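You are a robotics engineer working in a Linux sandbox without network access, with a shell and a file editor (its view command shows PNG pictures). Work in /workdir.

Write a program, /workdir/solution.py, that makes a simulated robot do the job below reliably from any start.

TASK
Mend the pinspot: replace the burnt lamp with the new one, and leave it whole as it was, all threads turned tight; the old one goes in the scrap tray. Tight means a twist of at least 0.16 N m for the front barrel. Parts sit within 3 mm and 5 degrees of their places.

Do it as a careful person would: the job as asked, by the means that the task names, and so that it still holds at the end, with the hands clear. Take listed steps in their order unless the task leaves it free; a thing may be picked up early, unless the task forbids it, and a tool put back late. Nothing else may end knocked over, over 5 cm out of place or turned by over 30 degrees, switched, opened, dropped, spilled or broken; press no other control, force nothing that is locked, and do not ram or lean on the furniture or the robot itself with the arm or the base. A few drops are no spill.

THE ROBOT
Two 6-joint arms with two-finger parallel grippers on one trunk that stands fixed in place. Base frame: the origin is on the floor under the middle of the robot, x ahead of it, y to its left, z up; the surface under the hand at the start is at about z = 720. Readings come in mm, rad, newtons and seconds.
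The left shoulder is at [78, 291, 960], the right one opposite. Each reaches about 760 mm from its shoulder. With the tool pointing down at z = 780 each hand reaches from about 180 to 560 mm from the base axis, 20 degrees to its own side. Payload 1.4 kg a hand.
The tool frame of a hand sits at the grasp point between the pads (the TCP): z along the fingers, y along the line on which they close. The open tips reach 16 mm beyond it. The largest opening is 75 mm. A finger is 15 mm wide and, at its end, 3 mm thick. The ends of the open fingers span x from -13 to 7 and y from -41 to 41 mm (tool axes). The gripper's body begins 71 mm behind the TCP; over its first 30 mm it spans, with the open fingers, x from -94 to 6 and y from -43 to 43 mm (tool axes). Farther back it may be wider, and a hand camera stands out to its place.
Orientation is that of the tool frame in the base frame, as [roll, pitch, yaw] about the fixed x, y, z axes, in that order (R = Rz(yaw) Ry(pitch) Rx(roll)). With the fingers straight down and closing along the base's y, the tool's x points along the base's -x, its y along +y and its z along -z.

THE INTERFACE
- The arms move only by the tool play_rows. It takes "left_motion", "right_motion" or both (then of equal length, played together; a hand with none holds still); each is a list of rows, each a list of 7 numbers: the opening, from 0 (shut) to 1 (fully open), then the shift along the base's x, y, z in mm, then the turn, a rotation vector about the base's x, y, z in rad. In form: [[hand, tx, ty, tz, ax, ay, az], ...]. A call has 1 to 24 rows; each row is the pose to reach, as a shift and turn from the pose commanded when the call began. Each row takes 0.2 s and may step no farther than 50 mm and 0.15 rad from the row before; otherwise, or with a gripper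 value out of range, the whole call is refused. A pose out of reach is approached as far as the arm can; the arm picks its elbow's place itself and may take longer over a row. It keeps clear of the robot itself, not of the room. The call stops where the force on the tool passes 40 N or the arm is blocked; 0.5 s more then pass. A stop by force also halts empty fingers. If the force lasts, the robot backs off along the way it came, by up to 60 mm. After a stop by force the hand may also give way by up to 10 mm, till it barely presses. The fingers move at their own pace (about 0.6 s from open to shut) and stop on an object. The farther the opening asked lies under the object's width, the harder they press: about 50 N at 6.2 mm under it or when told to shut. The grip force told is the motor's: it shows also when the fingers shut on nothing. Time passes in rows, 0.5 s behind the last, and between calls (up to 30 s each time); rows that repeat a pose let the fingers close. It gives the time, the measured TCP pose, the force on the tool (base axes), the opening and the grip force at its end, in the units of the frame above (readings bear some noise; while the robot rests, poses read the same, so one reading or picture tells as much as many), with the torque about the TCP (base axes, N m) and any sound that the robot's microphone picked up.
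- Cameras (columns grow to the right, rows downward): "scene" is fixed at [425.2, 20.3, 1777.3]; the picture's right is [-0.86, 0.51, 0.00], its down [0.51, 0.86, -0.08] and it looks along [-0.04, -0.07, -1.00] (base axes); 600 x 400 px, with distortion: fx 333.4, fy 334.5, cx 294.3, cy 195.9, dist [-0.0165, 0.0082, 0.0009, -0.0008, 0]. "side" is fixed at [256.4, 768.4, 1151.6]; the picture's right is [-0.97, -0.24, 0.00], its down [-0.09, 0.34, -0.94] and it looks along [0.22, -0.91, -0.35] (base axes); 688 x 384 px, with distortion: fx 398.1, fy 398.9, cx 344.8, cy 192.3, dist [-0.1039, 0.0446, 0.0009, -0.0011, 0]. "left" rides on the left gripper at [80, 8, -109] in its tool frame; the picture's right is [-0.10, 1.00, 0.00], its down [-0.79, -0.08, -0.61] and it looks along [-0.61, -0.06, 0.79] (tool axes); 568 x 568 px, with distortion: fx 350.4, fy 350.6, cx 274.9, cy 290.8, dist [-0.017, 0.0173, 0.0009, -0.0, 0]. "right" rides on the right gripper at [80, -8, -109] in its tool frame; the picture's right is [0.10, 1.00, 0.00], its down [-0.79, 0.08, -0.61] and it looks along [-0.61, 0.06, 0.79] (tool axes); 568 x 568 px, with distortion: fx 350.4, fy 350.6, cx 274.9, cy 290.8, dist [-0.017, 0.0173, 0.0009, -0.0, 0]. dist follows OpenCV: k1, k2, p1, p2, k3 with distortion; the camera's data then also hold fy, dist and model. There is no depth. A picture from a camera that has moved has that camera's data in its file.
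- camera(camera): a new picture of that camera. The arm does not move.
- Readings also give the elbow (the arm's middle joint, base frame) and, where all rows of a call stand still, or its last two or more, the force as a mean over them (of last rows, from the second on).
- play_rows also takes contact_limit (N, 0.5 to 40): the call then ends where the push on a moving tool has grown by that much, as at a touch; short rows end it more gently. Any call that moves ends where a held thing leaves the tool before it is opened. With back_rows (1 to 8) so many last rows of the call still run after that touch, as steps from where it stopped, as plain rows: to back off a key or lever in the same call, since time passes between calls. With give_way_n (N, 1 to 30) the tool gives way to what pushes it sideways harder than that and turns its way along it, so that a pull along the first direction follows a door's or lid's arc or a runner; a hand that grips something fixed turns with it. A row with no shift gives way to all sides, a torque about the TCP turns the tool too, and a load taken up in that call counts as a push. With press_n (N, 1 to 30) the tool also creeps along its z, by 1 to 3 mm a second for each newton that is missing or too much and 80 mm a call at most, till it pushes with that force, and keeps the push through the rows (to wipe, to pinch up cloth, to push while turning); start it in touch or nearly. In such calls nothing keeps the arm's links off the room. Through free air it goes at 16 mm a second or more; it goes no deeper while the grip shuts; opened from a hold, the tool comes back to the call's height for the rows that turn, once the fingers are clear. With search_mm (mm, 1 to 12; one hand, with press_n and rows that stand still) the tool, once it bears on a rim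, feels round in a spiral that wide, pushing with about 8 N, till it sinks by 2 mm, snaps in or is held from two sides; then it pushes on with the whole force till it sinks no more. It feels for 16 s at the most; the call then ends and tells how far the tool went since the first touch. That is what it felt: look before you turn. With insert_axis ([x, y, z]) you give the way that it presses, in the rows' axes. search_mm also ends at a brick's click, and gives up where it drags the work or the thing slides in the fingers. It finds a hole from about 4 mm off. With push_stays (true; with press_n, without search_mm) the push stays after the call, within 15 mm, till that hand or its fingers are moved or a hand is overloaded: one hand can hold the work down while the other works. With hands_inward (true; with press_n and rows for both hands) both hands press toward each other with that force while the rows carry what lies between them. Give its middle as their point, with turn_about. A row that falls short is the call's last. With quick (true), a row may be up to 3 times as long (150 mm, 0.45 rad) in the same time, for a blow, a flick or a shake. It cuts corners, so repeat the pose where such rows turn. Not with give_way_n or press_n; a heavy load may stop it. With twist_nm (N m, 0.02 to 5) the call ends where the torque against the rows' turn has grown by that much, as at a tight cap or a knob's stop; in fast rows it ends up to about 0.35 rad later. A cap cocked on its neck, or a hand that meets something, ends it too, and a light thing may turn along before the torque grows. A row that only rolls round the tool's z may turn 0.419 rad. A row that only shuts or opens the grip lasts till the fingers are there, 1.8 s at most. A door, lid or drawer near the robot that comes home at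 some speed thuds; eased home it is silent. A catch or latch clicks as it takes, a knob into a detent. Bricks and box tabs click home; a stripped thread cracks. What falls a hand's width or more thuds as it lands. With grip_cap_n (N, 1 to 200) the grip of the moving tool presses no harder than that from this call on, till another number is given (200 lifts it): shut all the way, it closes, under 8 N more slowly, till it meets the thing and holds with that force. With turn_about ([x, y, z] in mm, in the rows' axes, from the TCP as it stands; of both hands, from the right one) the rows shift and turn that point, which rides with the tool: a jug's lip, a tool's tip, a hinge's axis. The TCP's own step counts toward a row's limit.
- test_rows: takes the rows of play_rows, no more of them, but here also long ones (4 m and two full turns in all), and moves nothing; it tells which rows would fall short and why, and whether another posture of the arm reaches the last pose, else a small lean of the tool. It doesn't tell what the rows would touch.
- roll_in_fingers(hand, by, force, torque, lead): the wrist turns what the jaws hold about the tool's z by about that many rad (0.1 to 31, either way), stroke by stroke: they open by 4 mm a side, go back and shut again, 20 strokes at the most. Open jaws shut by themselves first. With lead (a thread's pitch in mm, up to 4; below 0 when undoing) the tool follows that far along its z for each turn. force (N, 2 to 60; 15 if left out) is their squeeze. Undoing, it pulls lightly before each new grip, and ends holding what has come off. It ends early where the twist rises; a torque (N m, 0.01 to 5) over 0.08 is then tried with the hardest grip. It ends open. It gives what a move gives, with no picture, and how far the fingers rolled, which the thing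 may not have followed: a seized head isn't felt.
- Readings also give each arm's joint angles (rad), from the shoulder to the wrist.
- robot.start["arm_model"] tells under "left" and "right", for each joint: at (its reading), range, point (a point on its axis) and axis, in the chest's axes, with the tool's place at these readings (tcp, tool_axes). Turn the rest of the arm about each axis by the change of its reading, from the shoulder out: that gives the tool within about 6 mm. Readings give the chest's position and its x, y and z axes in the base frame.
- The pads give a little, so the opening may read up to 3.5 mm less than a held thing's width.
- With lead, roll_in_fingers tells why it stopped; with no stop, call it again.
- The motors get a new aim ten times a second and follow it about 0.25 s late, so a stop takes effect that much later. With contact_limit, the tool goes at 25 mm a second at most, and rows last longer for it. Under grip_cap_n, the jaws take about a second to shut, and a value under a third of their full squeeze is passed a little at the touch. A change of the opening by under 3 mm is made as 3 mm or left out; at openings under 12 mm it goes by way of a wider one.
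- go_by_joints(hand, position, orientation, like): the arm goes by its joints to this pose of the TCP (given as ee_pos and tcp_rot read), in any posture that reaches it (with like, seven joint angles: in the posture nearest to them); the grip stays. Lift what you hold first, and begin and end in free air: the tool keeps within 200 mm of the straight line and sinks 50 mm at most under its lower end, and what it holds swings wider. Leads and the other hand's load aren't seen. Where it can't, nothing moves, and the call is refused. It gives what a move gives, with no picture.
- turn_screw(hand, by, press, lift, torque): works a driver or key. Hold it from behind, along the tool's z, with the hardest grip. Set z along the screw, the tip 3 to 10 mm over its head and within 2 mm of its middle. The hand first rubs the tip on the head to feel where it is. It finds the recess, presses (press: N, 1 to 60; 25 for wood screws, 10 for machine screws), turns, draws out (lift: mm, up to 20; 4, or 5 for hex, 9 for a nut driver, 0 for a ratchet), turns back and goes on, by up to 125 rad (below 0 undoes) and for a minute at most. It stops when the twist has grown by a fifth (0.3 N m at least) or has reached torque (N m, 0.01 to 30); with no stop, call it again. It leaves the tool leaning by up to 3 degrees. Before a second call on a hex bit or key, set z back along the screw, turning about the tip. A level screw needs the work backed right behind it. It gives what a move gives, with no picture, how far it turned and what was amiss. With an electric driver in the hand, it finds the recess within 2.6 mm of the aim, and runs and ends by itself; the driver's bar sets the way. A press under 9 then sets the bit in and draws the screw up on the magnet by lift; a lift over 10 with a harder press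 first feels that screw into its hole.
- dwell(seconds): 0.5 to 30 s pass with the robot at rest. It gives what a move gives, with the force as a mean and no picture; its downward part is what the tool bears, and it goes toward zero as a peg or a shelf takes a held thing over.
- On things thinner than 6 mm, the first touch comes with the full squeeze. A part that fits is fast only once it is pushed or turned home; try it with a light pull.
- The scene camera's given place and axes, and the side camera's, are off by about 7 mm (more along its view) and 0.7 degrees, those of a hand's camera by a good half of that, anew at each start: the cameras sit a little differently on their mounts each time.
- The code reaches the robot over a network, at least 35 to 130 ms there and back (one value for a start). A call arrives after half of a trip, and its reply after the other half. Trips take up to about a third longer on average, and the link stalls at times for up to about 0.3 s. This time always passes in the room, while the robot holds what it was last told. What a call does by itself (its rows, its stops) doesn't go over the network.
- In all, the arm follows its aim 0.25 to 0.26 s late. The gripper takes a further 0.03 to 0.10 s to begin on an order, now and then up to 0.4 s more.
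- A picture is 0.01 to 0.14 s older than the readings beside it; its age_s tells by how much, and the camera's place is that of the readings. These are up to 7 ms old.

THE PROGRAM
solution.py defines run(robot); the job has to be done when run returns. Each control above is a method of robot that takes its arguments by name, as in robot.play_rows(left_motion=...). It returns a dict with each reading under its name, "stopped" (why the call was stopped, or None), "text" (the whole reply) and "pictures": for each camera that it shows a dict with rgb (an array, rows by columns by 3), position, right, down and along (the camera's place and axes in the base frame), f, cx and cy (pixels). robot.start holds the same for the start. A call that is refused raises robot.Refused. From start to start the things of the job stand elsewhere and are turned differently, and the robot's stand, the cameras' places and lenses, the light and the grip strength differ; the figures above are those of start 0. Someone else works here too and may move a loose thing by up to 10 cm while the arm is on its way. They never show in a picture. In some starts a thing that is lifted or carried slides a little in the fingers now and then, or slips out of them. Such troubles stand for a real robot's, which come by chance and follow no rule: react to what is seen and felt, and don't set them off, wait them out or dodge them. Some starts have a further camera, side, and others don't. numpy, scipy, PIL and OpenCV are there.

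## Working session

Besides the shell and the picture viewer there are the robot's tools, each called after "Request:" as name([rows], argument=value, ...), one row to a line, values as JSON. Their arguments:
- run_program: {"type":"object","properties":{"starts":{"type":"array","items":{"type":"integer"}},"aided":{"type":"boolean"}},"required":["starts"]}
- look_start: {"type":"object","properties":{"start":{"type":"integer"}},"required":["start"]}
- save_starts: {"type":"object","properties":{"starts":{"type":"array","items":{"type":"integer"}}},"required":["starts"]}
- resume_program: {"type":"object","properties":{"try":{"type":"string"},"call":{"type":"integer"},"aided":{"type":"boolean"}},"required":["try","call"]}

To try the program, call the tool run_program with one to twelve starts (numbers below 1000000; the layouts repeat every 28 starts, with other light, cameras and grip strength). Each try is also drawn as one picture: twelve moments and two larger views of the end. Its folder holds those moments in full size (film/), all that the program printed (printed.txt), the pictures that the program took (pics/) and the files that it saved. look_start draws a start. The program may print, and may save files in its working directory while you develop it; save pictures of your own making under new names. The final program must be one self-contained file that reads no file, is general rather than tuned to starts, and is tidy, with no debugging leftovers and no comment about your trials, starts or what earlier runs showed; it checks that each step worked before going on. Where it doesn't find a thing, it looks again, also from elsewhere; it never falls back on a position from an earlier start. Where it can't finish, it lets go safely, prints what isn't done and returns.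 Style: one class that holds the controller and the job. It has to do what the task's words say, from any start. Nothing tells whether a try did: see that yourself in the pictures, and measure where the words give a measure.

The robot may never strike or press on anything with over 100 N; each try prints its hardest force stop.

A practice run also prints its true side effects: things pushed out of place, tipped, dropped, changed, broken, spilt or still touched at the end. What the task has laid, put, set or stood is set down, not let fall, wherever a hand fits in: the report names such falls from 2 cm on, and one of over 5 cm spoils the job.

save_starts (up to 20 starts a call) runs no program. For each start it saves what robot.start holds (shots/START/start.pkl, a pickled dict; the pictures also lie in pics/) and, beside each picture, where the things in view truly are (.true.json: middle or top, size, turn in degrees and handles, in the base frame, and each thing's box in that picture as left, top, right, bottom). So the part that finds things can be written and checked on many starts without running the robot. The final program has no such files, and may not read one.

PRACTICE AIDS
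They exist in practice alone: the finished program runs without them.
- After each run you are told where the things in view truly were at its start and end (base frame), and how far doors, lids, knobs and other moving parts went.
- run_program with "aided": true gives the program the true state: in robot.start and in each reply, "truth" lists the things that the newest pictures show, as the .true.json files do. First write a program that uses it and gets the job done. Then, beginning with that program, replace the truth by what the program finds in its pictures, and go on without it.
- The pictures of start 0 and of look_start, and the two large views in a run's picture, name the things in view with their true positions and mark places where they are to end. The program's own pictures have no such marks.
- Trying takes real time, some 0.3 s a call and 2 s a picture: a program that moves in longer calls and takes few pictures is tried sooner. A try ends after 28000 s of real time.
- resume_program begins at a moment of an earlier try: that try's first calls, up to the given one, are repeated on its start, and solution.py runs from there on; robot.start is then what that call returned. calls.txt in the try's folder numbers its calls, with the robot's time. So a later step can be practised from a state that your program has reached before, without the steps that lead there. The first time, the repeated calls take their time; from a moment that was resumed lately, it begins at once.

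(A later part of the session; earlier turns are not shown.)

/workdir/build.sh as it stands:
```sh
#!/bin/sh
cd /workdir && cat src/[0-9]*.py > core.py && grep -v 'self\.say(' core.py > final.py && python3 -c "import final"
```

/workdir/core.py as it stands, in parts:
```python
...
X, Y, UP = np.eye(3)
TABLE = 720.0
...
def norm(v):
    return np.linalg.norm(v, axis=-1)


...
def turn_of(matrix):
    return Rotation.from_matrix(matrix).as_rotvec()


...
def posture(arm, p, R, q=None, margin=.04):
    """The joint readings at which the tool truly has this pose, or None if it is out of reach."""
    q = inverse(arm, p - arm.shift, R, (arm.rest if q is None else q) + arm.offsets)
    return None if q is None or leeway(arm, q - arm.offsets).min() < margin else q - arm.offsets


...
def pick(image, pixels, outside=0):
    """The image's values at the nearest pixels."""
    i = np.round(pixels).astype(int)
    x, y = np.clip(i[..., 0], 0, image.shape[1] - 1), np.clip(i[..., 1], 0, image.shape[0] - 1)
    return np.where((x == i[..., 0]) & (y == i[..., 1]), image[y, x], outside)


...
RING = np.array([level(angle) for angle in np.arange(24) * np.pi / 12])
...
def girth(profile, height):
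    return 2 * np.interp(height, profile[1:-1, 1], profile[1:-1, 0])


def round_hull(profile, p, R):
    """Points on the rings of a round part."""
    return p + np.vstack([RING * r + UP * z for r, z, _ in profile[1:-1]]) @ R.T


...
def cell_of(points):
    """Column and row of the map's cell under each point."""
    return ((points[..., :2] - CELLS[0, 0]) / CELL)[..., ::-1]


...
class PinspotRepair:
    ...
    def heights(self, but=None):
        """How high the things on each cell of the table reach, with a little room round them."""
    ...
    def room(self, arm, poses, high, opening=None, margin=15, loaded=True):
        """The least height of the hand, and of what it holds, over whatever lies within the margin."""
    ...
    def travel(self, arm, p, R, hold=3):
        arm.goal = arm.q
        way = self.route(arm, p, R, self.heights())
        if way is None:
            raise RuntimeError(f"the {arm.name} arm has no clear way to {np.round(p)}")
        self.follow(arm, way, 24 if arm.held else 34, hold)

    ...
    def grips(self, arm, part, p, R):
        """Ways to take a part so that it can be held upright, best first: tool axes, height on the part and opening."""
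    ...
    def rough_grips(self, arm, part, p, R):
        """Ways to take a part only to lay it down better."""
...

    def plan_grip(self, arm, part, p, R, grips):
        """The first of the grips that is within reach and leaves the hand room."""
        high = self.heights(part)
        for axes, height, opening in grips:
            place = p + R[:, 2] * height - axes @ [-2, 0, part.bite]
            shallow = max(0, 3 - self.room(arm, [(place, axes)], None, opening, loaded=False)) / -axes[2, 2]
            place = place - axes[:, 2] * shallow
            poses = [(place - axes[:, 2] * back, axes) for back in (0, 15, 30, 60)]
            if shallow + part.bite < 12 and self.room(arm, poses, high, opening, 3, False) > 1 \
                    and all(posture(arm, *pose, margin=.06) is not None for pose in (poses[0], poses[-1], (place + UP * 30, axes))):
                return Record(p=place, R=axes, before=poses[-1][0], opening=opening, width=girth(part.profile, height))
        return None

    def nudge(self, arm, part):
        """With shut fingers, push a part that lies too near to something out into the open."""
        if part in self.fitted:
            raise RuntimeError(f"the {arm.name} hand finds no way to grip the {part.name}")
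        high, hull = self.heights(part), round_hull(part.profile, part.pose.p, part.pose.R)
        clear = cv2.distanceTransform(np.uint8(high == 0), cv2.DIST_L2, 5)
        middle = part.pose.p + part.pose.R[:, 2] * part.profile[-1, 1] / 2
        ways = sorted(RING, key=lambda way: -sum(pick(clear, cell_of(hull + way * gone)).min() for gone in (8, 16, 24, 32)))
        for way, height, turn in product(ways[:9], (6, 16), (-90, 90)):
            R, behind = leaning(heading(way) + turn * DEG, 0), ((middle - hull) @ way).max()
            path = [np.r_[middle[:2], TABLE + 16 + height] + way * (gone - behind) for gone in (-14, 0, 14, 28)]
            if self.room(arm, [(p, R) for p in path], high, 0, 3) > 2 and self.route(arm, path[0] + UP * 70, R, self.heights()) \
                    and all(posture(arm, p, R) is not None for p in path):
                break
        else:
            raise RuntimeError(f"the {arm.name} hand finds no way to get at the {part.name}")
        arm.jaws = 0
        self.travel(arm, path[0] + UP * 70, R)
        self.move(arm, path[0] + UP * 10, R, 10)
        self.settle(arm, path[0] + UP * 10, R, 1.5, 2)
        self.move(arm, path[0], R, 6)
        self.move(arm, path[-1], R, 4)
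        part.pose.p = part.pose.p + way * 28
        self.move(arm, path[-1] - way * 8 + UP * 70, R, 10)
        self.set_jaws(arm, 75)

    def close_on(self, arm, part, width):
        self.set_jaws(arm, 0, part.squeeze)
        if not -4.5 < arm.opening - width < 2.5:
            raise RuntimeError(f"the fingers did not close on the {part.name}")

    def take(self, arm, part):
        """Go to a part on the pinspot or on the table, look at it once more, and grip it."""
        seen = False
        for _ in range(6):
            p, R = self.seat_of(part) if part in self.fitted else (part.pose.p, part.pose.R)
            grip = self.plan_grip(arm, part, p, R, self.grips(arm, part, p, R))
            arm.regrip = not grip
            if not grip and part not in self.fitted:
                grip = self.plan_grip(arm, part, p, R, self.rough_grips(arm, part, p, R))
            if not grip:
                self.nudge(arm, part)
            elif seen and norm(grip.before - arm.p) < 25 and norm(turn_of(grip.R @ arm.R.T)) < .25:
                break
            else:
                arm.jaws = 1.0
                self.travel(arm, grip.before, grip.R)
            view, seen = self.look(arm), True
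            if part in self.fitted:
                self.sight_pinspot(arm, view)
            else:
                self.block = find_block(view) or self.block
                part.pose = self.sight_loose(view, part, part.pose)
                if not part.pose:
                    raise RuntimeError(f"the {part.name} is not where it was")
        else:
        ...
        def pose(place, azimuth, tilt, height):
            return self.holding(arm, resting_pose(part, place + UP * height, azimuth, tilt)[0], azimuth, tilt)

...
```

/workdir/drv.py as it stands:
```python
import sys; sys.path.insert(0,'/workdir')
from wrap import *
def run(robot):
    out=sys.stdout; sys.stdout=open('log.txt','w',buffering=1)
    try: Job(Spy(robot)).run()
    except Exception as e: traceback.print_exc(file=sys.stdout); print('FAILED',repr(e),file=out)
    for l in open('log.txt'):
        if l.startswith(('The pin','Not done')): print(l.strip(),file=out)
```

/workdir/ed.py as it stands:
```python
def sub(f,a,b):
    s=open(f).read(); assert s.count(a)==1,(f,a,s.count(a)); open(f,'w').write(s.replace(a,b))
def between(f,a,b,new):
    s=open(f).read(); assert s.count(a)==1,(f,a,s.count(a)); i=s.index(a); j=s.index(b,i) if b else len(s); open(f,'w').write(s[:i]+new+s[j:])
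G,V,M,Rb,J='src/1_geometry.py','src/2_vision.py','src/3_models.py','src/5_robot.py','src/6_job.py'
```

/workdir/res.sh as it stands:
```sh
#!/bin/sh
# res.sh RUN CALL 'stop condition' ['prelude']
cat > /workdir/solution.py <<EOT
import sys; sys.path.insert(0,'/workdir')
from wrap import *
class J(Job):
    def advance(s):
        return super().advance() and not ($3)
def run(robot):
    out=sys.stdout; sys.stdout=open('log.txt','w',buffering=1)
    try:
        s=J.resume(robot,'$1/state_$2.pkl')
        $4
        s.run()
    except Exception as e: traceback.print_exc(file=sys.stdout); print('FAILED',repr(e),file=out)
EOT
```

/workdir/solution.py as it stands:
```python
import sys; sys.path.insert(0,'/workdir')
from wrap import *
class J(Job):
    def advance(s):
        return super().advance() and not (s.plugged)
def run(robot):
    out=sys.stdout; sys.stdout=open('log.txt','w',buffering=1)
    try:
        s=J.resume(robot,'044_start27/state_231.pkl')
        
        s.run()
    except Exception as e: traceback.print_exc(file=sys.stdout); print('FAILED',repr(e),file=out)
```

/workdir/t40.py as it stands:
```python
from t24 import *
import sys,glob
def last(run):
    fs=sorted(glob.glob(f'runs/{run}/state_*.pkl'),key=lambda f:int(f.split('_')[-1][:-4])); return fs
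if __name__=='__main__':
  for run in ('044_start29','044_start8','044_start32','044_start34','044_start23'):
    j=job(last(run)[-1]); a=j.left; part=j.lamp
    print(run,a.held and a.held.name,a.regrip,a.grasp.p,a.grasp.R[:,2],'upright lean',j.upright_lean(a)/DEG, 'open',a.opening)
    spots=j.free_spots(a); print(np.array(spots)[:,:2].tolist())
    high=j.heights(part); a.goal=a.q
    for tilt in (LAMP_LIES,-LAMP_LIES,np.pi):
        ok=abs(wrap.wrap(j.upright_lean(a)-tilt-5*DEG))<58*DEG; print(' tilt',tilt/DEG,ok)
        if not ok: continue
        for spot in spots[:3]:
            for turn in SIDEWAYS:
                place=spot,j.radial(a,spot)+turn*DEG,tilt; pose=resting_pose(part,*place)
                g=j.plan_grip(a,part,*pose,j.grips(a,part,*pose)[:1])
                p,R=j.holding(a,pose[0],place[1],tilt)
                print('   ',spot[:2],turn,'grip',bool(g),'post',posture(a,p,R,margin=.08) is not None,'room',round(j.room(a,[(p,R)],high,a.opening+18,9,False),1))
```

```bash
cd /workdir; python3 - <<'EOF'
from ed import *
between(J,"        clear = cv2.distanceTransform(np.uint8(high == 0)","            R, behind =",'''        clear = cv2.distanceTransform(np.uint8(high == 0), cv2.DIST_L2, 5) - cv2.distanceTransform(np.uint8(high > 0), cv2.DIST_L2, 5)
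        middle = part.pose.p + part.pose.R[:, 2] * part.profile[-1, 1] / 2
        gaps = np.array([[pick(clear, cell_of(hull + way * gone)).min() for gone in range(0, 33, 8)] for way in RING])
        ways = [RING[i] for i in np.argsort(-gaps.sum(1)) if gaps[i].min() > gaps[i, 0] - 1.5]
        for way, height, turn in product(ways, (6, 16), (-90, 90)):
''')
EOF
./build.sh; cat > t48.py <<'EOF'
from t41 import *
j=fix(job(last('044_start27')[-1])); arm=j.left; part=j.lamp; self=j; arm.goal=arm.q
j.travel=lambda a,p,R:print('travel',p,R[:,1]); j.move=lambda a,p,*k:print('move',p); j.settle=j.set_jaws=lambda *a:None
j.nudge(arm,part); p,R=part.pose.p,part.pose.R; print(p, bool(j.plan_grip(arm,part,p,R,j.grips(arm,part,p,R))), bool(j.plan_grip(arm,part,p,R,j.rough_grips(arm,part,p,R))))
EOF
python3 t48.py
```

```text
travel [347.9 336.8 822. ] [-0.9 -0.5  0. ]
move [347.9 336.8 762. ]
move [347.9 336.8 752. ]
move [384.2 357.8 752. ]
move [377.3 353.8 822. ]
[389.7 354.  725.3] False False
```

```bash
cd /workdir; cat > t47.py <<'EOF'
from t41 import *
j=fix(job(last('044_start27')[-1])); arm=a=j.left; part=j.lamp
p,R=part.pose.p,part.pose.R
high=j.heights(part)
for axes,height,opening in j.rough_grips(a,part,p,R):
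    place = p + R[:, 2] * height - axes @ [-2, 0, part.bite]
    shallow = max(0, 3 - j.room(arm, [(place, axes)], None, opening)) / -axes[2, 2]
    place = place - axes[:, 2] * shallow
    poses = [(place - axes[:, 2] * back, axes) for back in (0, 15, 30, 60)]
    r=[round(j.room(arm, poses, high, opening, m),1) for m in (3,0)]
    if max(r)>0 and posture(arm,place,axes) is not None: print('  z',axes[:,2],'y',axes[:,1],height,round(opening,1),'shallow',round(shallow,1),'room',r)
EOF
python3 t47.py
```

```text
  z [ 0.3 -0.3 -0.9] y [-0.6  0.7 -0.4] 41 52.1 shallow 9.5 room [np.float64(3.0), np.float64(3.0)]
  z [ 0.5 -0.1 -0.9] y [-0.6  0.7 -0.4] 41 52.1 shallow 11.4 room [np.float64(3.0), np.float64(3.0)]
  z [ 0.1 -0.5 -0.9] y [-0.6  0.7 -0.4] 41 52.1 shallow 9.9 room [np.float64(3.0), np.float64(3.0)]
  z [ 0.6  0.  -0.8] y [-0.6  0.7 -0.4] 41 52.1 shallow 13.6 room [np.float64(3.0), np.float64(3.0)]
  z [ 0.4 -0.5 -0.8] y [-0.5  0.7 -0.6] 41 52.1 shallow 15.2 room [np.float64(3.0), np.float64(3.0)]
  z [ 0.6 -0.3 -0.8] y [-0.5  0.7 -0.6] 41 52.1 shallow 17.4 room [np.float64(3.0), np.float64(3.0)]
  z [ 0.2 -0.6 -0.8] y [-0.5  0.7 -0.6] 41 52.1 shallow 15.2 room [np.float64(3.0), np.float64(3.0)]
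  z [ 0.7 -0.1 -0.7] y [-0.5  0.7 -0.6] 41 52.1 shallow 20.8 room [np.float64(3.0), np.float64(3.0)]
  z [ 0.5  0.2 -0.8] y [-0.6  0.7 -0.2] 10 34.0 shallow 14.3 room [np.float64(0.7), np.float64(3.0)]
  z [ 0.3 -0.3 -0.9] y [-0.6  0.7 -0.4] 10 34.0 shallow 13.8 room [np.float64(2.0), np.float64(3.0)]
  z [ 0.5 -0.1 -0.9] y [-0.6  0.7 -0.4] 10 34.0 shallow 15.9 room [np.float64(3.0), np.float64(3.0)]
  z [ 0.1 -0.5 -0.9] y [-0.6  0.7 -0.4] 10 34.0 shallow 14.3 room [np.float64(1.1), np.float64(1.1)]
  z [ 0.6  0.  -0.8] y [-0.6  0.7 -0.4] 10 34.0 shallow 18.6 room [np.float64(3.0), np.float64(3.0)]
  z [ 0.4 -0.5 -0.8] y [-0.5  0.7 -0.6] 10 34.0 shallow 18.1 room [np.float64(3.0), np.float64(3.0)]
  z [ 0.6 -0.3 -0.8] y [-0.5  0.7 -0.6] 10 34.0 shallow 20.5 room [np.float64(3.0), np.float64(3.0)]
  z [ 0.2 -0.6 -0.8] y [-0.5  0.7 -0.6] 10 34.0 shallow 18.1 room [np.float64(3.0), np.float64(3.0)]
  z [ 0.7 -0.1 -0.7] y [-0.5  0.7 -0.6] 10 34.0 shallow 24.3 room [np.float64(3.0), np.float64(3.0)]
  z [ 0.4  0.4 -0.9] y [-0.7  0.7  0. ] 4 34.0 shallow 11.4 room [np.float64(-5.9), np.float64(3.0)]
  z [ 0.2  0.5 -0.8] y [-0.7  0.6  0.2] 4 34.0 shallow 16.1 room [np.float64(-6.0), np.float64(3.0)]
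  z [ 0.2 -0.2 -1. ] y [-0.6  0.7 -0.2] 4 34.0 shallow 11.7 room [np.float64(-4.5), np.float64(2.6)]
  z [ 0.3  0.  -0.9] y [-0.6  0.7 -0.2] 4 34.0 shallow 13.7 room [np.float64(3.0), np.float64(3.0)]
  z [-0.  -0.3 -0.9] y [-0.6  0.7 -0.2] 4 34.0 shallow 12.4 room [np.float64(-5.3), np.float64(0.2)]
  z [ 0.5  0.2 -0.8] y [-0.6  0.7 -0.2] 4 34.0 shallow 16.1 room [np.float64(3.0), np.float64(3.0)]
  z [ 0.   0.6 -0.8] y [-0.7  0.6  0.4] 4 34.0 shallow 20.6 room [np.float64(1.6), np.float64(3.0)]
  z [ 0.3 -0.3 -0.9] y [-0.6  0.7 -0.4] 4 34.0 shallow 15.5 room [np.float64(3.0), np.float64(3.0)]
  z [ 0.5 -0.1 -0.9] y [-0.6  0.7 -0.4] 4 34.0 shallow 17.7 room [np.float64(3.0), np.float64(3.0)]
  z [ 0.1 -0.5 -0.9] y [-0.6  0.7 -0.4] 4 34.0 shallow 16.0 room [np.float64(3.0), np.float64(3.0)]
  z [ 0.6  0.  -0.8] y [-0.6  0.7 -0.4] 4 34.0 shallow 20.6 room [np.float64(3.0), np.float64(3.0)]
  z [-0.1  0.7 -0.7] y [-0.7  0.4  0.6] 4 34.0 shallow 26.6 room [np.float64(-6.5), np.float64(0.5)]
  z [ 0.4 -0.5 -0.8] y [-0.5  0.7 -0.6] 4 34.0 shallow 20.0 room [np.float64(3.0), np.float64(3.0)]
  z [ 0.6 -0.3 -0.8] y [-0.5  0.7 -0.6] 4 34.0 shallow 22.4 room [np.float64(3.0), np.float64(3.0)]
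  z [ 0.2 -0.6 -0.8] y [-0.5  0.7 -0.6] 4 34.0 shallow 20.0 room [np.float64(3.0), np.float64(3.0)]
  z [ 0.7 -0.1 -0.7] y [-0.5  0.7 -0.6] 4 34.0 shallow 26.6 room [np.float64(3.0), np.float64(3.0)]
  z [ 0.3 -0.3 -0.9] y [-0.6  0.7 -0.4] 41 45.1 shallow 7.9 room [np.float64(3.0), np.float64(3.0)]
  z [ 0.5 -0.1 -0.9] y [-0.6  0.7 -0.4] 41 45.1 shallow 9.7 room [np.float64(3.0), np.float64(3.0)]
  z [ 0.1 -0.5 -0.9] y [-0.6  0.7 -0.4] 41 45.1 shallow 8.2 room [np.float64(3.0), np.float64(3.0)]
  z [ 0.6  0.  -0.8] y [-0.6  0.7 -0.4] 41 45.1 shallow 11.7 room [np.float64(3.0), np.float64(3.0)]
  z [ 0.4 -0.5 -0.8] y [-0.5  0.7 -0.6] 41 45.1 shallow 12.6 room [np.float64(3.0), np.float64(3.0)]
  z [ 0.6 -0.3 -0.8] y [-0.5  0.7 -0.6] 41 45.1 shallow 14.6 room [np.float64(3.0), np.float64(3.0)]
  z [ 0.2 -0.6 -0.8] y [-0.5  0.7 -0.6] 41 45.1 shallow 12.5 room [np.float64(3.0), np.float64(3.0)]
  z [ 0.7 -0.1 -0.7] y [-0.5  0.7 -0.6] 41 45.1 shallow 17.7 room [np.float64(3.0), np.float64(3.0)]
  z [ 0.2  0.5 -0.8] y [-0.7  0.6  0.2] 10 27.0 shallow 13.4 room [np.float64(-8.5), np.float64(2.5)]
  z [ 0.3  0.  -0.9] y [-0.6  0.7 -0.2] 10 27.0 shallow 11.2 room [np.float64(-3.5), np.float64(3.0)]
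  z [ 0.5  0.2 -0.8] y [-0.6  0.7 -0.2] 10 27.0 shallow 13.4 room [np.float64(0.3), np.float64(3.0)]
  z [ 0.3 -0.3 -0.9] y [-0.6  0.7 -0.4] 10 27.0 shallow 12.2 room [np.float64(-0.8), np.float64(3.0)]
  z [ 0.5 -0.1 -0.9] y [-0.6  0.7 -0.4] 10 27.0 shallow 14.2 room [np.float64(3.0), np.float64(3.0)]
  z [ 0.1 -0.5 -0.9] y [-0.6  0.7 -0.4] 10 27.0 shallow 12.6 room [np.float64(-1.8), np.float64(3.0)]
  z [ 0.6  0.  -0.8] y [-0.6  0.7 -0.4] 10 27.0 shallow 16.7 room [np.float64(3.0), np.float64(3.0)]
  z [ 0.4 -0.5 -0.8] y [-0.5  0.7 -0.6] 10 27.0 shallow 15.5 room [np.float64(3.0), np.float64(3.0)]
  z [ 0.6 -0.3 -0.8] y [-0.5  0.7 -0.6] 10 27.0 shallow 17.7 room [np.float64(3.0), np.float64(3.0)]
  z [ 0.2 -0.6 -0.8] y [-0.5  0.7 -0.6] 10 27.0 shallow 15.5 room [np.float64(2.8), np.float64(2.8)]
  z [ 0.7 -0.1 -0.7] y [-0.5  0.7 -0.6] 10 27.0 shallow 21.2 room [np.float64(3.0), np.float64(3.0)]
  z [ 0.2  0.2 -1. ] y [-0.7  0.7  0. ] 4 27.0 shallow 9.5 room [np.float64(-0.8), np.float64(3.0)]
  z [ 0.4  0.4 -0.9] y [-0.7  0.7  0. ] 4 27.0 shallow 11.4 room [np.float64(3.0), np.float64(3.0)]
  z [ 0.2  0.5 -0.8] y [-0.7  0.6  0.2] 4 27.0 shallow 15.1 room [np.float64(2.5), np.float64(3.0)]
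  z [ 0.2 -0.2 -1. ] y [-0.6  0.7 -0.2] 4 27.0 shallow 10.9 room [np.float64(0.9), np.float64(3.0)]
  z [ 0.3  0.  -0.9] y [-0.6  0.7 -0.2] 4 27.0 shallow 12.8 room [np.float64(3.0), np.float64(3.0)]
  z [ 0.5  0.2 -0.8] y [-0.6  0.7 -0.2] 4 27.0 shallow 15.1 room [np.float64(3.0), np.float64(3.0)]
  z [ 0.   0.6 -0.8] y [-0.7  0.6  0.4] 4 27.0 shallow 18.7 room [np.float64(3.0), np.float64(3.0)]
  z [ 0.3 -0.3 -0.9] y [-0.6  0.7 -0.4] 4 27.0 shallow 13.8 room [np.float64(3.0), np.float64(3.0)]
  z [ 0.5 -0.1 -0.9] y [-0.6  0.7 -0.4] 4 27.0 shallow 16.0 room [np.float64(3.0), np.float64(3.0)]
  z [ 0.1 -0.5 -0.9] y [-0.6  0.7 -0.4] 4 27.0 shallow 14.4 room [np.float64(3.0), np.float64(3.0)]
  z [ 0.6  0.  -0.8] y [-0.6  0.7 -0.4] 4 27.0 shallow 18.7 room [np.float64(3.0), np.float64(3.0)]
  z [-0.1  0.7 -0.7] y [-0.7  0.4  0.6] 4 27.0 shallow 23.5 room [np.float64(0.5), np.float64(3.0)]
  z [ 0.4 -0.5 -0.8] y [-0.5  0.7 -0.6] 4 27.0 shallow 17.4 room [np.float64(3.0), np.float64(3.0)]
  z [ 0.6 -0.3 -0.8] y [-0.5  0.7 -0.6] 4 27.0 shallow 19.7 room [np.float64(3.0), np.float64(3.0)]
  z [ 0.2 -0.6 -0.8] y [-0.5  0.7 -0.6] 4 27.0 shallow 17.4 room [np.float64(3.0), np.float64(3.0)]
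  z [ 0.7 -0.1 -0.7] y [-0.5  0.7 -0.6] 4 27.0 shallow 23.5 room [np.float64(3.0), np.float64(3.0)]
```

```bash
cd /workdir; python3 - <<'EOF'
from ed import *
between(J,"    def nudge(","    def close_on(","")
sub(J,"""            if not grip:
                self.nudge(arm, part)
            elif seen and norm(grip.before - arm.p) < 25 and norm(turn_of(grip.R @ arm.R.T)) < .25:
                break
            else:
                arm.jaws = 1.0
                self.travel(arm, grip.before, grip.R)
""","""            if not grip:
                raise RuntimeError(f"the {arm.name} hand finds no way to grip the {part.name}")
            if seen and norm(grip.before - arm.p) < 25 and norm(turn_of(grip.R @ arm.R.T)) < .25:
                break
            arm.jaws = 1.0
            self.travel(arm, grip.before, grip.R)
""")
between(J,"    def plan_grip(","    def close_on(",'''    def plan_grip(self, arm, part, p, R, grips, margin=3):
        """The first of the grips that is within reach and leaves the hand room."""
        high, floor = self.heights(part), np.clip(round_hull(part.profile, p, R)[:, 2].min() - TABLE, -3, 0)
        for axes, height, opening in grips:
            place = p + R[:, 2] * height - axes @ [-2, 0, part.bite]
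            shallow = max(0, floor + 3 - self.room(arm, [(place, axes)], None, opening, loaded=False)) / -axes[2, 2]
            place = place - axes[:, 2] * shallow
            poses = [(place - axes[:, 2] * back, axes) for back in (0, 15, 30, 60)]
            if shallow + part.bite < 12 and self.room(arm, poses, high, opening, margin, False) > floor + 1 \\
                    and all(posture(arm, *pose, margin=.06) is not None for pose in (poses[0], poses[-1], (place + UP * 30, axes))):
                return Record(p=place, R=axes, before=poses[-1][0], opening=opening, width=girth(part.profile, height))
        return None

''')
sub(J,"""                grip = self.plan_grip(arm, part, p, R, self.rough_grips(arm, part, p, R))
""","""                rough = self.rough_grips(arm, part, p, R)
                grip = self.plan_grip(arm, part, p, R, rough) or self.plan_grip(arm, part, p, R, rough, 0)
""")
EOF
./build.sh; ./res.sh 044_start27 231 's.plugged'
```

```text
(no output)
```

Request:
resume_program(try="runs/044_start27", call=231, aided=true)

```text
start 27: the program ran to its end; ended at 595 s after 66 calls; force stops 0; side effects: none; picture: runs/046_start27/film.png
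truly, at the start (base frame, mm): amber filter lens middle [505.0, 30.0, 848.0], turned -90.0 degrees; new lamp middle [397.0, 363.0, 733.0], turned -167.0 degrees; front barrel middle [505.0, 30.0, 826.0], turned -90.0 degrees; scrap tray top [644.0, -264.0, 724.0], turned -94.0 degrees; lamp block middle [439.0, 334.0, 729.0], turned -76.0 degrees; pinspot body middle [505.0, 30.0, 758.0], turned -90.0 degrees
truly, at the end (base frame, mm): lens tube middle [371.0, -33.0, 747.0], turned -86.0 degrees; amber filter lens middle [372.0, -32.0, 778.0], turned -85.0 degrees; new lamp middle [505.0, 30.0, 804.0], turned 142.0 degrees; front barrel middle [450.0, -125.0, 766.0], turned -153.0 degrees; burnt lamp middle [633.0, -288.0, 747.0], turned -150.0 degrees; scrap tray top [644.0, -264.0, 724.0], turned -94.0 degrees; pinspot body middle [505.0, 30.0, 758.0], turned -90.0 degrees; pinspot leaflet middle [803.0, 137.0, 853.0], turned -73.0 degrees; lamp block middle [439.0, 333.0, 729.0], turned -75.0 degrees; scrap tray middle [644.0, -264.0, 736.0], turned -94.0 degrees
```

```bash
cd /workdir; d=$(ls -d runs/0*_start27 | tail -1); echo $d; cut -c1-170 $d/log.txt
```

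```text
runs/046_start27
[238 t488 c1] state [] held ['new lamp', None] scrapped True tight False
[241 t497 c2]   grasp 0.7 [39.5  0.8 23.7] [-55.6  -0.9 -14. ]
[247 t508 c2] state [] held [None, None] scrapped True tight False
[256 t523 c3] state [] held ['new lamp', None] scrapped True tight False
[261 t533 c3]   side 0.93 215 [-0.8  1.8 -2.5]
[261 t533 c4]   grasp 0.75 [29.7  0.1 25.8] [-45.7  -0.4 -34.6]
[261 t533 c4]   line up [  0.4   4.1 109. ] pin 0.77 79 [487.4  16.9 721.7] [ 0.  -0.1]
[264 t536 c4]   side 0.93 215 [-0.2  1.6 -2.5]
[264 t536 c4]   grasp 0.77 [29.8  0.2 25.5] [-45.5  -0.4 -34.8]
[264 t536 c4]   line up [  2.4  -2.1 100.3] pin 0.73 76 [486.8  17.  721.6] [-0.1 -0.2]
[266 t541 c4]     lower 8.7 lag -0.3 drift [-0.9 -0.1] [-1.4  0.6  0.1]
[267 t542 c4]     lower 4.7 lag 0.6 drift [-0.8 -0.5] [-1.   1.6  0.9]
[268 t544 c4]     lower 1.7 lag 2.6 drift [ 1.  -0.3] [-0.9 -0.3  1.4]
[269 t545 c4]     lower 0.5 lag 2.4 drift [ 0.8 -0.1] [ 0.3 -1.   0.8]
[270 t547 c4]     lower -2.4 lag 4.6 drift [1.9 0.4] [ 0.5 -0.4  1.9]
[271 t548 c4]     lower -6.1 lag 5.9 drift [1.5 0.5] [ 0.5 -0.7  2.8]
[272 t551 c4]     lower -11.0 lag 7.0 drift [0.3 0.9] [-2.3  1.   5.7]
[273 t553 c4]     lower -14.5 lag 9.5 drift [2.  1.1] [-1.   0.7  5.6]
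[274 t554 c4]     lower -15.3 lag 14.7 drift [ 1.8 -0.1] [-5.1  3.   8. ]
[277 t556 c5]   side 0.94 178 [ 0.7  1.8 -2. ]
[277 t556 c5]   grasp 0.86 [32.   0.2 23.6] [-47.9  -0.5 -31.5]
[277 t556 c5]   line up [-0.   0.7 61.5] pin 0.64 74 [486.2  16.6 721.1] [ 0.5 -0.3]
[281 t561 c5]   seated 0.88 64 1.6 0.59
[281 t561 c5] state ['new lamp'] held [None, None] scrapped True tight False
[292 t584 c6]   plug 6.0 58.0 [ 1.9 -0.9  7.4] 33.1 False
[293 t587 c6]   plug 8.5 56.9 [0.3 0.6 9.5] 33.1 False
     294 heard snap
[294 t589 c6]   plug 11.0 55.1 [-0.1  0.5 11.4] 33.1 True
[297 t595 c6] state ['new lamp'] held [None, None] scrapped True tight False
The pinspot is mended.
```

```bash
cd /workdir; cp drv.py solution.py; cat > chk.sh <<'EOF'
#!/bin/sh
# chk.sh RUNNO
for r in /workdir/runs/$1_start*; do echo "== ${r##*_start}: line-ups $(grep -E 'line up|state' $r/log.txt | awk '/line up/{n++} /state/{if(n)printf "%d ",n; n=0}')"; grep -E "Setback|TRUTH|Traceback|Error|thud|crack" $r/log.txt | uniq -c | head -${2:-6} | cut -c1-200; done
EOF
chmod +x chk.sh
```

```text
(no output)
```

Request:
run_program(starts=[23,29,32,33,34,36,37,38,39,40,41,42], aided=true)

```text
start 23: the program ran to its end; ended at 1166 s after 590 calls; force stops 0; side effects: none; picture: runs/047_start23/film.png
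truly, at the start (base frame, mm): amber filter lens middle [505.0, 30.0, 848.0], turned -90.0 degrees; new lamp middle [363.0, 112.0, 734.0], turned 174.0 degrees; front barrel middle [505.0, 30.0, 826.0], turned -90.0 degrees; scrap tray top [459.0, -229.0, 724.0], turned -129.0 degrees; pinspot body middle [505.0, 30.0, 758.0], turned -90.0 degrees; scrap tray middle [459.0, -229.0, 736.0], turned -129.0 degrees; lamp block middle [478.0, 349.0, 729.0], turned -78.0 degrees
truly, at the end (base frame, mm): lens tube middle [505.0, 30.0, 817.0], turned -95.0 degrees; amber filter lens middle [505.0, 30.0, 848.0], turned -97.0 degrees; new lamp middle [505.0, 30.0, 804.0], turned 174.0 degrees; front barrel middle [505.0, 30.0, 826.0], turned -43.0 degrees; burnt lamp middle [456.0, -255.0, 737.0], turned -47.0 degrees; scrap tray top [459.0, -229.0, 724.0], turned -129.0 degrees; lamp block middle [478.0, 349.0, 729.0], turned -78.0 degrees; scrap tray middle [459.0, -229.0, 736.0], turned -129.0 degrees
The pinspot is mended.

start 29: the program ran to its end; ended at 953 s after 463 calls; force stops 0; side effects: none; picture: runs/047_start29/film.png
truly, at the start (base frame, mm): amber filter lens middle [455.0, -20.0, 848.0], turned -90.0 degrees; new lamp middle [438.0, 264.0, 733.0], turned 97.0 degrees; front barrel middle [455.0, -20.0, 826.0], turned -90.0 degrees; scrap tray top [390.0, -321.0, 724.0], turned -61.0 degrees; scrap tray middle [390.0, -321.0, 736.0], turned -61.0 degrees; lamp block middle [398.0, 225.0, 729.0], turned -118.0 degrees; pinspot body middle [455.0, -20.0, 758.0], turned -90.0 degrees; pinspot leaflet middle [679.0, -52.0, 853.0], turned -94.0 degrees
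truly, at the end (base frame, mm): amber filter lens middle [456.0, -20.0, 848.0], turned -91.0 degrees; new lamp middle [455.0, -20.0, 804.0], turned 133.0 degrees; front barrel middle [455.0, -20.0, 826.0], turned -69.0 degrees; burnt lamp middle [390.0, -295.0, 737.0], turned 156.0 degrees; scrap tray top [391.0, -321.0, 724.0], turned -60.0 degrees; scrap tray middle [391.0, -321.0, 736.0], turned -60.0 degrees; lamp block middle [397.0, 225.0, 729.0], turned -119.0 degrees
The pinspot is mended.

start 32: the program ran to its end; ended at 882 s after 457 calls; force stops 0; side effects: none; picture: runs/047_start32/film.png
truly, at the start (base frame, mm): amber filter lens middle [355.0, 30.0, 848.0], turned -90.0 degrees; new lamp middle [411.0, 350.0, 734.0], turned 86.0 degrees; front barrel middle [355.0, 30.0, 826.0], turned -90.0 degrees; scrap tray top [283.0, -200.0, 724.0], turned -95.0 degrees; lamp block middle [280.0, 180.0, 729.0], turned -79.0 degrees; pinspot body middle [355.0, 30.0, 758.0], turned -90.0 degrees; scrap tray middle [283.0, -200.0, 736.0], turned -95.0 degrees; pinspot leaflet middle [577.0, 121.0, 853.0], turned -90.0 degrees
truly, at the end (base frame, mm): lens tube middle [391.0, -112.0, 743.0], turned 36.0 degrees; amber filter lens middle [461.0, -258.0, 730.0], turned -135.0 degrees; new lamp middle [411.0, 350.0, 734.0], turned 86.0 degrees; front barrel middle [440.0, -152.0, 766.0], turned -105.0 degrees; burnt lamp middle [355.0, 30.0, 804.0], turned -90.0 degrees; scrap tray top [283.0, -200.0, 724.0], turned -95.0 degrees; scrap tray middle [283.0, -200.0, 736.0], turned -95.0 degrees; lamp block middle [280.0, 180.0, 729.0], turned -79.0 degrees; pinspot body middle [355.0, 30.0, 758.0], turned -90.0 degrees
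Not done: taking the burnt lamp out, scrapping it, plugging the new lamp in, putting the lens tube back, screwing the front barrel on tight.

start 33: the program ran to its end; ended at 956 s after 449 calls; force stops 0; side effects: none; picture: runs/047_start33/film.png
truly, at the start (base frame, mm): amber filter lens middle [505.0, 30.0, 848.0], turned -90.0 degrees; new lamp middle [447.0, 225.0, 733.0], turned 120.0 degrees; front barrel middle [505.0, 30.0, 826.0], turned -90.0 degrees; scrap tray top [445.0, -190.0, 724.0], turned -113.0 degrees; pinspot body middle [505.0, 30.0, 758.0], turned -90.0 degrees; scrap tray middle [445.0, -190.0, 736.0], turned -113.0 degrees; lamp block middle [516.0, 350.0, 729.0], turned -121.0 degrees
truly, at the end (base frame, mm): lens tube middle [505.0, 31.0, 817.0], turned -92.0 degrees; amber filter lens middle [504.0, 30.0, 848.0], turned -91.0 degrees; new lamp middle [505.0, 30.0, 804.0], turned 155.0 degrees; front barrel middle [505.0, 30.0, 826.0], turned -47.0 degrees; burnt lamp middle [442.0, -211.0, 737.0], turned -42.0 degrees; scrap tray top [445.0, -190.0, 724.0], turned -113.0 degrees; lamp block middle [516.0, 350.0, 729.0], turned -121.0 degrees; scrap tray middle [445.0, -190.0, 736.0], turned -113.0 degrees
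The pinspot is mended.

start 34: the program ran to its end; ended at 929 s after 461 calls; force stops 0; side effects: none; picture: runs/047_start34/film.png
truly, at the start (base frame, mm): amber filter lens middle [505.0, -70.0, 848.0], turned -90.0 degrees; new lamp middle [396.0, 46.0, 734.0], turned -113.0 degrees; front barrel middle [505.0, -70.0, 826.0], turned -90.0 degrees; scrap tray top [452.0, -355.0, 724.0], turned -91.0 degrees; scrap tray middle [452.0, -355.0, 736.0], turned -91.0 degrees; pinspot body middle [505.0, -70.0, 758.0], turned -90.0 degrees; lamp block middle [477.0, 256.0, 729.0], turned -90.0 degrees
truly, at the end (base frame, mm): lens tube middle [502.0, -71.0, 817.0], turned -96.0 degrees; amber filter lens middle [502.0, -71.0, 848.0], turned -94.0 degrees; new lamp middle [501.0, -71.0, 804.0], turned 104.0 degrees; front barrel middle [501.0, -71.0, 826.0], turned -76.0 degrees; burnt lamp middle [440.0, -360.0, 738.0], turned -84.0 degrees; scrap tray top [452.0, -355.0, 724.0], turned -91.0 degrees; scrap tray middle [452.0, -355.0, 736.0], turned -91.0 degrees; lamp block middle [477.0, 256.0, 729.0], turned -90.0 degrees
The pinspot is mended.

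start 36: the program ran to its end; ended at 947 s after 471 calls; force stops 0; side effects: none; picture: runs/047_start36/film.png
truly, at the start (base frame, mm): amber filter lens middle [455.0, 30.0, 848.0], turned -90.0 degrees; new lamp middle [618.0, 90.0, 734.0], turned -52.0 degrees; front barrel middle [455.0, 30.0, 826.0], turned -90.0 degrees; scrap tray top [460.0, -256.0, 724.0], turned -82.0 degrees; pinspot body middle [455.0, 30.0, 758.0], turned -90.0 degrees; scrap tray middle [460.0, -256.0, 736.0], turned -82.0 degrees; lamp block middle [595.0, 304.0, 729.0], turned -106.0 degrees
truly, at the end (base frame, mm): lens tube middle [455.0, 31.0, 817.0], turned -63.0 degrees; amber filter lens middle [454.0, 31.0, 848.0], turned -63.0 degrees; new lamp middle [455.0, 30.0, 804.0], turned 172.0 degrees; front barrel middle [455.0, 30.0, 826.0], turned -85.0 degrees; burnt lamp middle [446.0, -258.0, 738.0], turned -164.0 degrees; scrap tray top [460.0, -256.0, 724.0], turned -82.0 degrees; scrap tray middle [460.0, -256.0, 736.0], turned -82.0 degrees; lamp block middle [595.0, 304.0, 729.0], turned -106.0 degrees
The pinspot is mended.

start 37: the program ran to its end; ended at 741 s after 392 calls; force stops 1, the hardest at 43 N; side effects: none; picture: runs/047_start37/film.png
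truly, at the start (base frame, mm): amber filter lens middle [355.0, 30.0, 848.0], turned -90.0 degrees; new lamp middle [497.0, 179.0, 734.0], turned -151.0 degrees; front barrel middle [355.0, 30.0, 826.0], turned -90.0 degrees; scrap tray top [326.0, -274.0, 724.0], turned -113.0 degrees; pinspot body middle [355.0, 30.0, 758.0], turned -90.0 degrees; scrap tray middle [326.0, -274.0, 736.0], turned -113.0 degrees; pinspot leaflet middle [579.0, -105.0, 853.0], turned -82.0 degrees; lamp block middle [378.0, 349.0, 729.0], turned -110.0 degrees
truly, at the end (base frame, mm): lens tube middle [241.0, -67.0, 747.0], turned -89.0 degrees; amber filter lens middle [240.0, -66.0, 778.0], turned -99.0 degrees; new lamp middle [355.0, 30.0, 804.0], turned 129.0 degrees; front barrel middle [404.0, -130.0, 766.0], turned -90.0 degrees; burnt lamp middle [317.0, -273.0, 738.0], turned -147.0 degrees; scrap tray top [326.0, -274.0, 724.0], turned -113.0 degrees; scrap tray middle [326.0, -274.0, 736.0], turned -113.0 degrees; lamp block middle [378.0, 349.0, 729.0], turned -110.0 degrees; pinspot body middle [355.0, 30.0, 758.0], turned -90.0 degrees
Not done: putting the lens tube back, screwing the front barrel on tight.

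start 38: the program ran to its end; ended at 938 s after 439 calls; force stops 0; side effects: ps body was pushed out of place; picture: runs/047_start38/film.png
truly, at the start (base frame, mm): amber filter lens middle [405.0, 30.0, 848.0], turned -90.0 degrees; new lamp middle [535.0, 275.0, 734.0], turned -20.0 degrees; front barrel middle [405.0, 30.0, 826.0], turned -90.0 degrees; scrap tray top [477.0, -284.0, 724.0], turned -80.0 degrees; pinspot body middle [405.0, 30.0, 758.0], turned -90.0 degrees; lamp block middle [436.0, 294.0, 729.0], turned -117.0 degrees; scrap tray middle [477.0, -284.0, 736.0], turned -80.0 degrees; pinspot leaflet middle [676.0, -25.0, 853.0], turned -86.0 degrees
truly, at the end (base frame, mm): lens tube middle [315.0, -123.0, 747.0], turned -98.0 degrees; amber filter lens middle [315.0, -122.0, 778.0], turned -100.0 degrees; new lamp middle [246.0, 442.0, 804.0], turned 154.0 degrees; front barrel middle [424.0, -126.0, 766.0], turned -97.0 degrees; burnt lamp middle [472.0, -286.0, 738.0], turned 160.0 degrees; scrap tray top [477.0, -284.0, 724.0], turned -80.0 degrees; pinspot body middle [246.0, 442.0, 758.0], turned 139.0 degrees; lamp block middle [436.0, 294.0, 729.0], turned -117.0 degrees; scrap tray middle [477.0, -284.0, 736.0], turned -80.0 degrees
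FAILED TypeError("can't multiply sequence by non-int of type 'numpy.bool'")

start 39: the program ran to its end; ended at 946 s after 470 calls; force stops 0; side effects: none; picture: runs/047_start39/film.png
truly, at the start (base frame, mm): amber filter lens middle [505.0, -70.0, 848.0], turned -90.0 degrees; new lamp middle [455.0, 43.0, 733.0], turned -106.0 degrees; front barrel middle [505.0, -70.0, 826.0], turned -90.0 degrees; scrap tray top [441.0, -392.0, 724.0], turned -61.0 degrees; scrap tray middle [441.0, -392.0, 736.0], turned -61.0 degrees; pinspot body middle [505.0, -70.0, 758.0], turned -90.0 degrees; lamp block middle [504.0, 214.0, 729.0], turned -99.0 degrees
truly, at the end (base frame, mm): lens tube middle [505.0, -70.0, 817.0], turned -93.0 degrees; amber filter lens middle [504.0, -70.0, 848.0], turned -92.0 degrees; new lamp middle [505.0, -70.0, 804.0], turned 129.0 degrees; front barrel middle [505.0, -70.0, 826.0], turned -70.0 degrees; burnt lamp middle [447.0, -387.0, 738.0], turned 180.0 degrees; scrap tray top [441.0, -392.0, 724.0], turned -61.0 degrees; scrap tray middle [441.0, -392.0, 736.0], turned -61.0 degrees; lamp block middle [504.0, 214.0, 729.0], turned -99.0 degrees
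The pinspot is mended.

start 40: the program ran to its end; ended at 532 s after 263 calls; force stops 0; side effects: none; picture: runs/047_start40/film.png
truly, at the start (base frame, mm): amber filter lens middle [505.0, 30.0, 848.0], turned -90.0 degrees; new lamp middle [619.0, 159.0, 733.0], turned -23.0 degrees; front barrel middle [505.0, 30.0, 826.0], turned -90.0 degrees; scrap tray top [525.0, -307.0, 724.0], turned -82.0 degrees; pinspot body middle [505.0, 30.0, 758.0], turned -90.0 degrees; scrap tray middle [525.0, -307.0, 736.0], turned -82.0 degrees; lamp block middle [513.0, 312.0, 729.0], turned -102.0 degrees
truly, at the end (base frame, mm): lens tube middle [371.0, -39.0, 747.0], turned -85.0 degrees; amber filter lens middle [371.0, -39.0, 778.0], turned -84.0 degrees; new lamp middle [619.0, 159.0, 733.0], turned -23.0 degrees; front barrel middle [443.0, -124.0, 766.0], turned -57.0 degrees; burnt lamp middle [521.0, -318.0, 738.0], turned -26.0 degrees; scrap tray top [525.0, -307.0, 724.0], turned -82.0 degrees; scrap tray middle [525.0, -307.0, 736.0], turned -82.0 degrees; lamp block middle [513.0, 312.0, 729.0], turned -102.0 degrees
Not done: plugging the new lamp in, putting the lens tube back, screwing the front barrel on tight.

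start 41: the program ran to its end; ended at 877 s after 431 calls; force stops 0; side effects: none; picture: runs/047_start41/film.png
truly, at the start (base frame, mm): amber filter lens middle [505.0, -70.0, 848.0], turned -90.0 degrees; new lamp middle [377.0, 82.0, 734.0], turned -5.0 degrees; front barrel middle [505.0, -70.0, 826.0], turned -90.0 degrees; scrap tray top [450.0, -357.0, 724.0], turned -88.0 degrees; pinspot body middle [505.0, -70.0, 758.0], turned -90.0 degrees; scrap tray middle [450.0, -357.0, 736.0], turned -88.0 degrees
truly, at the end (base frame, mm): lens tube middle [505.0, -69.0, 817.0], turned -91.0 degrees; amber filter lens middle [506.0, -69.0, 848.0], turned -91.0 degrees; new lamp middle [505.0, -70.0, 804.0], turned 134.0 degrees; front barrel middle [505.0, -70.0, 826.0], turned -76.0 degrees; burnt lamp middle [436.0, -350.0, 737.0], turned -173.0 degrees; scrap tray top [449.0, -359.0, 724.0], turned -89.0 degrees; scrap tray middle [449.0, -359.0, 736.0], turned -89.0 degrees
The pinspot is mended.

start 42: the program ran to its end; ended at 932 s after 469 calls; force stops 0; side effects: none; picture: runs/047_start42/film.png
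truly, at the start (base frame, mm): amber filter lens middle [405.0, 30.0, 848.0], turned -90.0 degrees; new lamp middle [407.0, 350.0, 733.0], turned 129.0 degrees; front barrel middle [405.0, 30.0, 826.0], turned -90.0 degrees; scrap tray top [347.0, -256.0, 724.0], turned -100.0 degrees; lamp block middle [330.0, 243.0, 729.0], turned -114.0 degrees; pinspot body middle [405.0, 30.0, 758.0], turned -90.0 degrees; scrap tray middle [347.0, -256.0, 736.0], turned -100.0 degrees
truly, at the end (base frame, mm): lens tube middle [405.0, 31.0, 817.0], turned -96.0 degrees; amber filter lens middle [405.0, 30.0, 848.0], turned -98.0 degrees; new lamp middle [405.0, 30.0, 804.0], turned 144.0 degrees; front barrel middle [405.0, 30.0, 826.0], turned -87.0 degrees; burnt lamp middle [344.0, -254.0, 738.0], turned -113.0 degrees; scrap tray top [347.0, -256.0, 724.0], turned -100.0 degrees; lamp block middle [330.0, 243.0, 729.0], turned -114.0 degrees; scrap tray middle [347.0, -256.0, 736.0], turned -100.0 degrees
The pinspot is mended.
```

```bash
cd /workdir; ./chk.sh 047
```

```text
== 23: line-ups 4 2 2 
      6 Setback: the right arm does not reach the pinspot.
== 29: line-ups 3 2 2 
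== 32: line-ups 
      1      181 heard thud
     11 Setback: the lens tube is nowhere in sight.
== 33: line-ups 3 2 2 
== 34: line-ups 3 2 2 
== 36: line-ups 3 2 2 
      1 Setback: the new lamp is not seen in its place.
== 37: line-ups 3 
      1      183 heard thud
      1 Setback: the lens tube is not where it was.
      1 Setback: the fingers did not close on the lens tube.
      1 Setback: the right arm has no clear way to [ 225. -136.  801.].
      1       326 TRUTH lens tube [244.0, -105.0, 747.0] -> [251.0, -98.0, 747.0] tilt 0
      1       326 TRUTH amber filter lens [244.0, -104.0, 778.0] -> [252.0, -98.0, 778.0] tilt 0
== 38: line-ups 4 
      1       255 TRUTH pinspot body [405.0, 30.0, 758.0] -> [390.0, 40.0, 758.0] tilt 0
      1       258 TRUTH pinspot body [390.0, 40.0, 758.0] -> [366.0, 58.0, 761.0] tilt 2
      1       259 TRUTH pinspot body [366.0, 58.0, 761.0] -> [383.0, 46.0, 766.0] tilt 1
      1       260 TRUTH pinspot body [383.0, 46.0, 766.0] -> [393.0, 38.0, 771.0] tilt 2
      1 Setback: the left arm was stopped in row 6 (left hand): the arm was blocked; the commanded pose is now the measured one.
      1       267 TRUTH pinspot body [400.0, 33.0, 758.0] -> [393.0, 40.0, 758.0] tilt 0
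== 39: line-ups 3 2 2 
== 40: line-ups 
     11 Setback: the left hand finds no way to grip the new lamp.
== 41: line-ups 3 2 2 
== 42: line-ups 5 2 2 
      1 Setback: the lens tube is not where it was.
```

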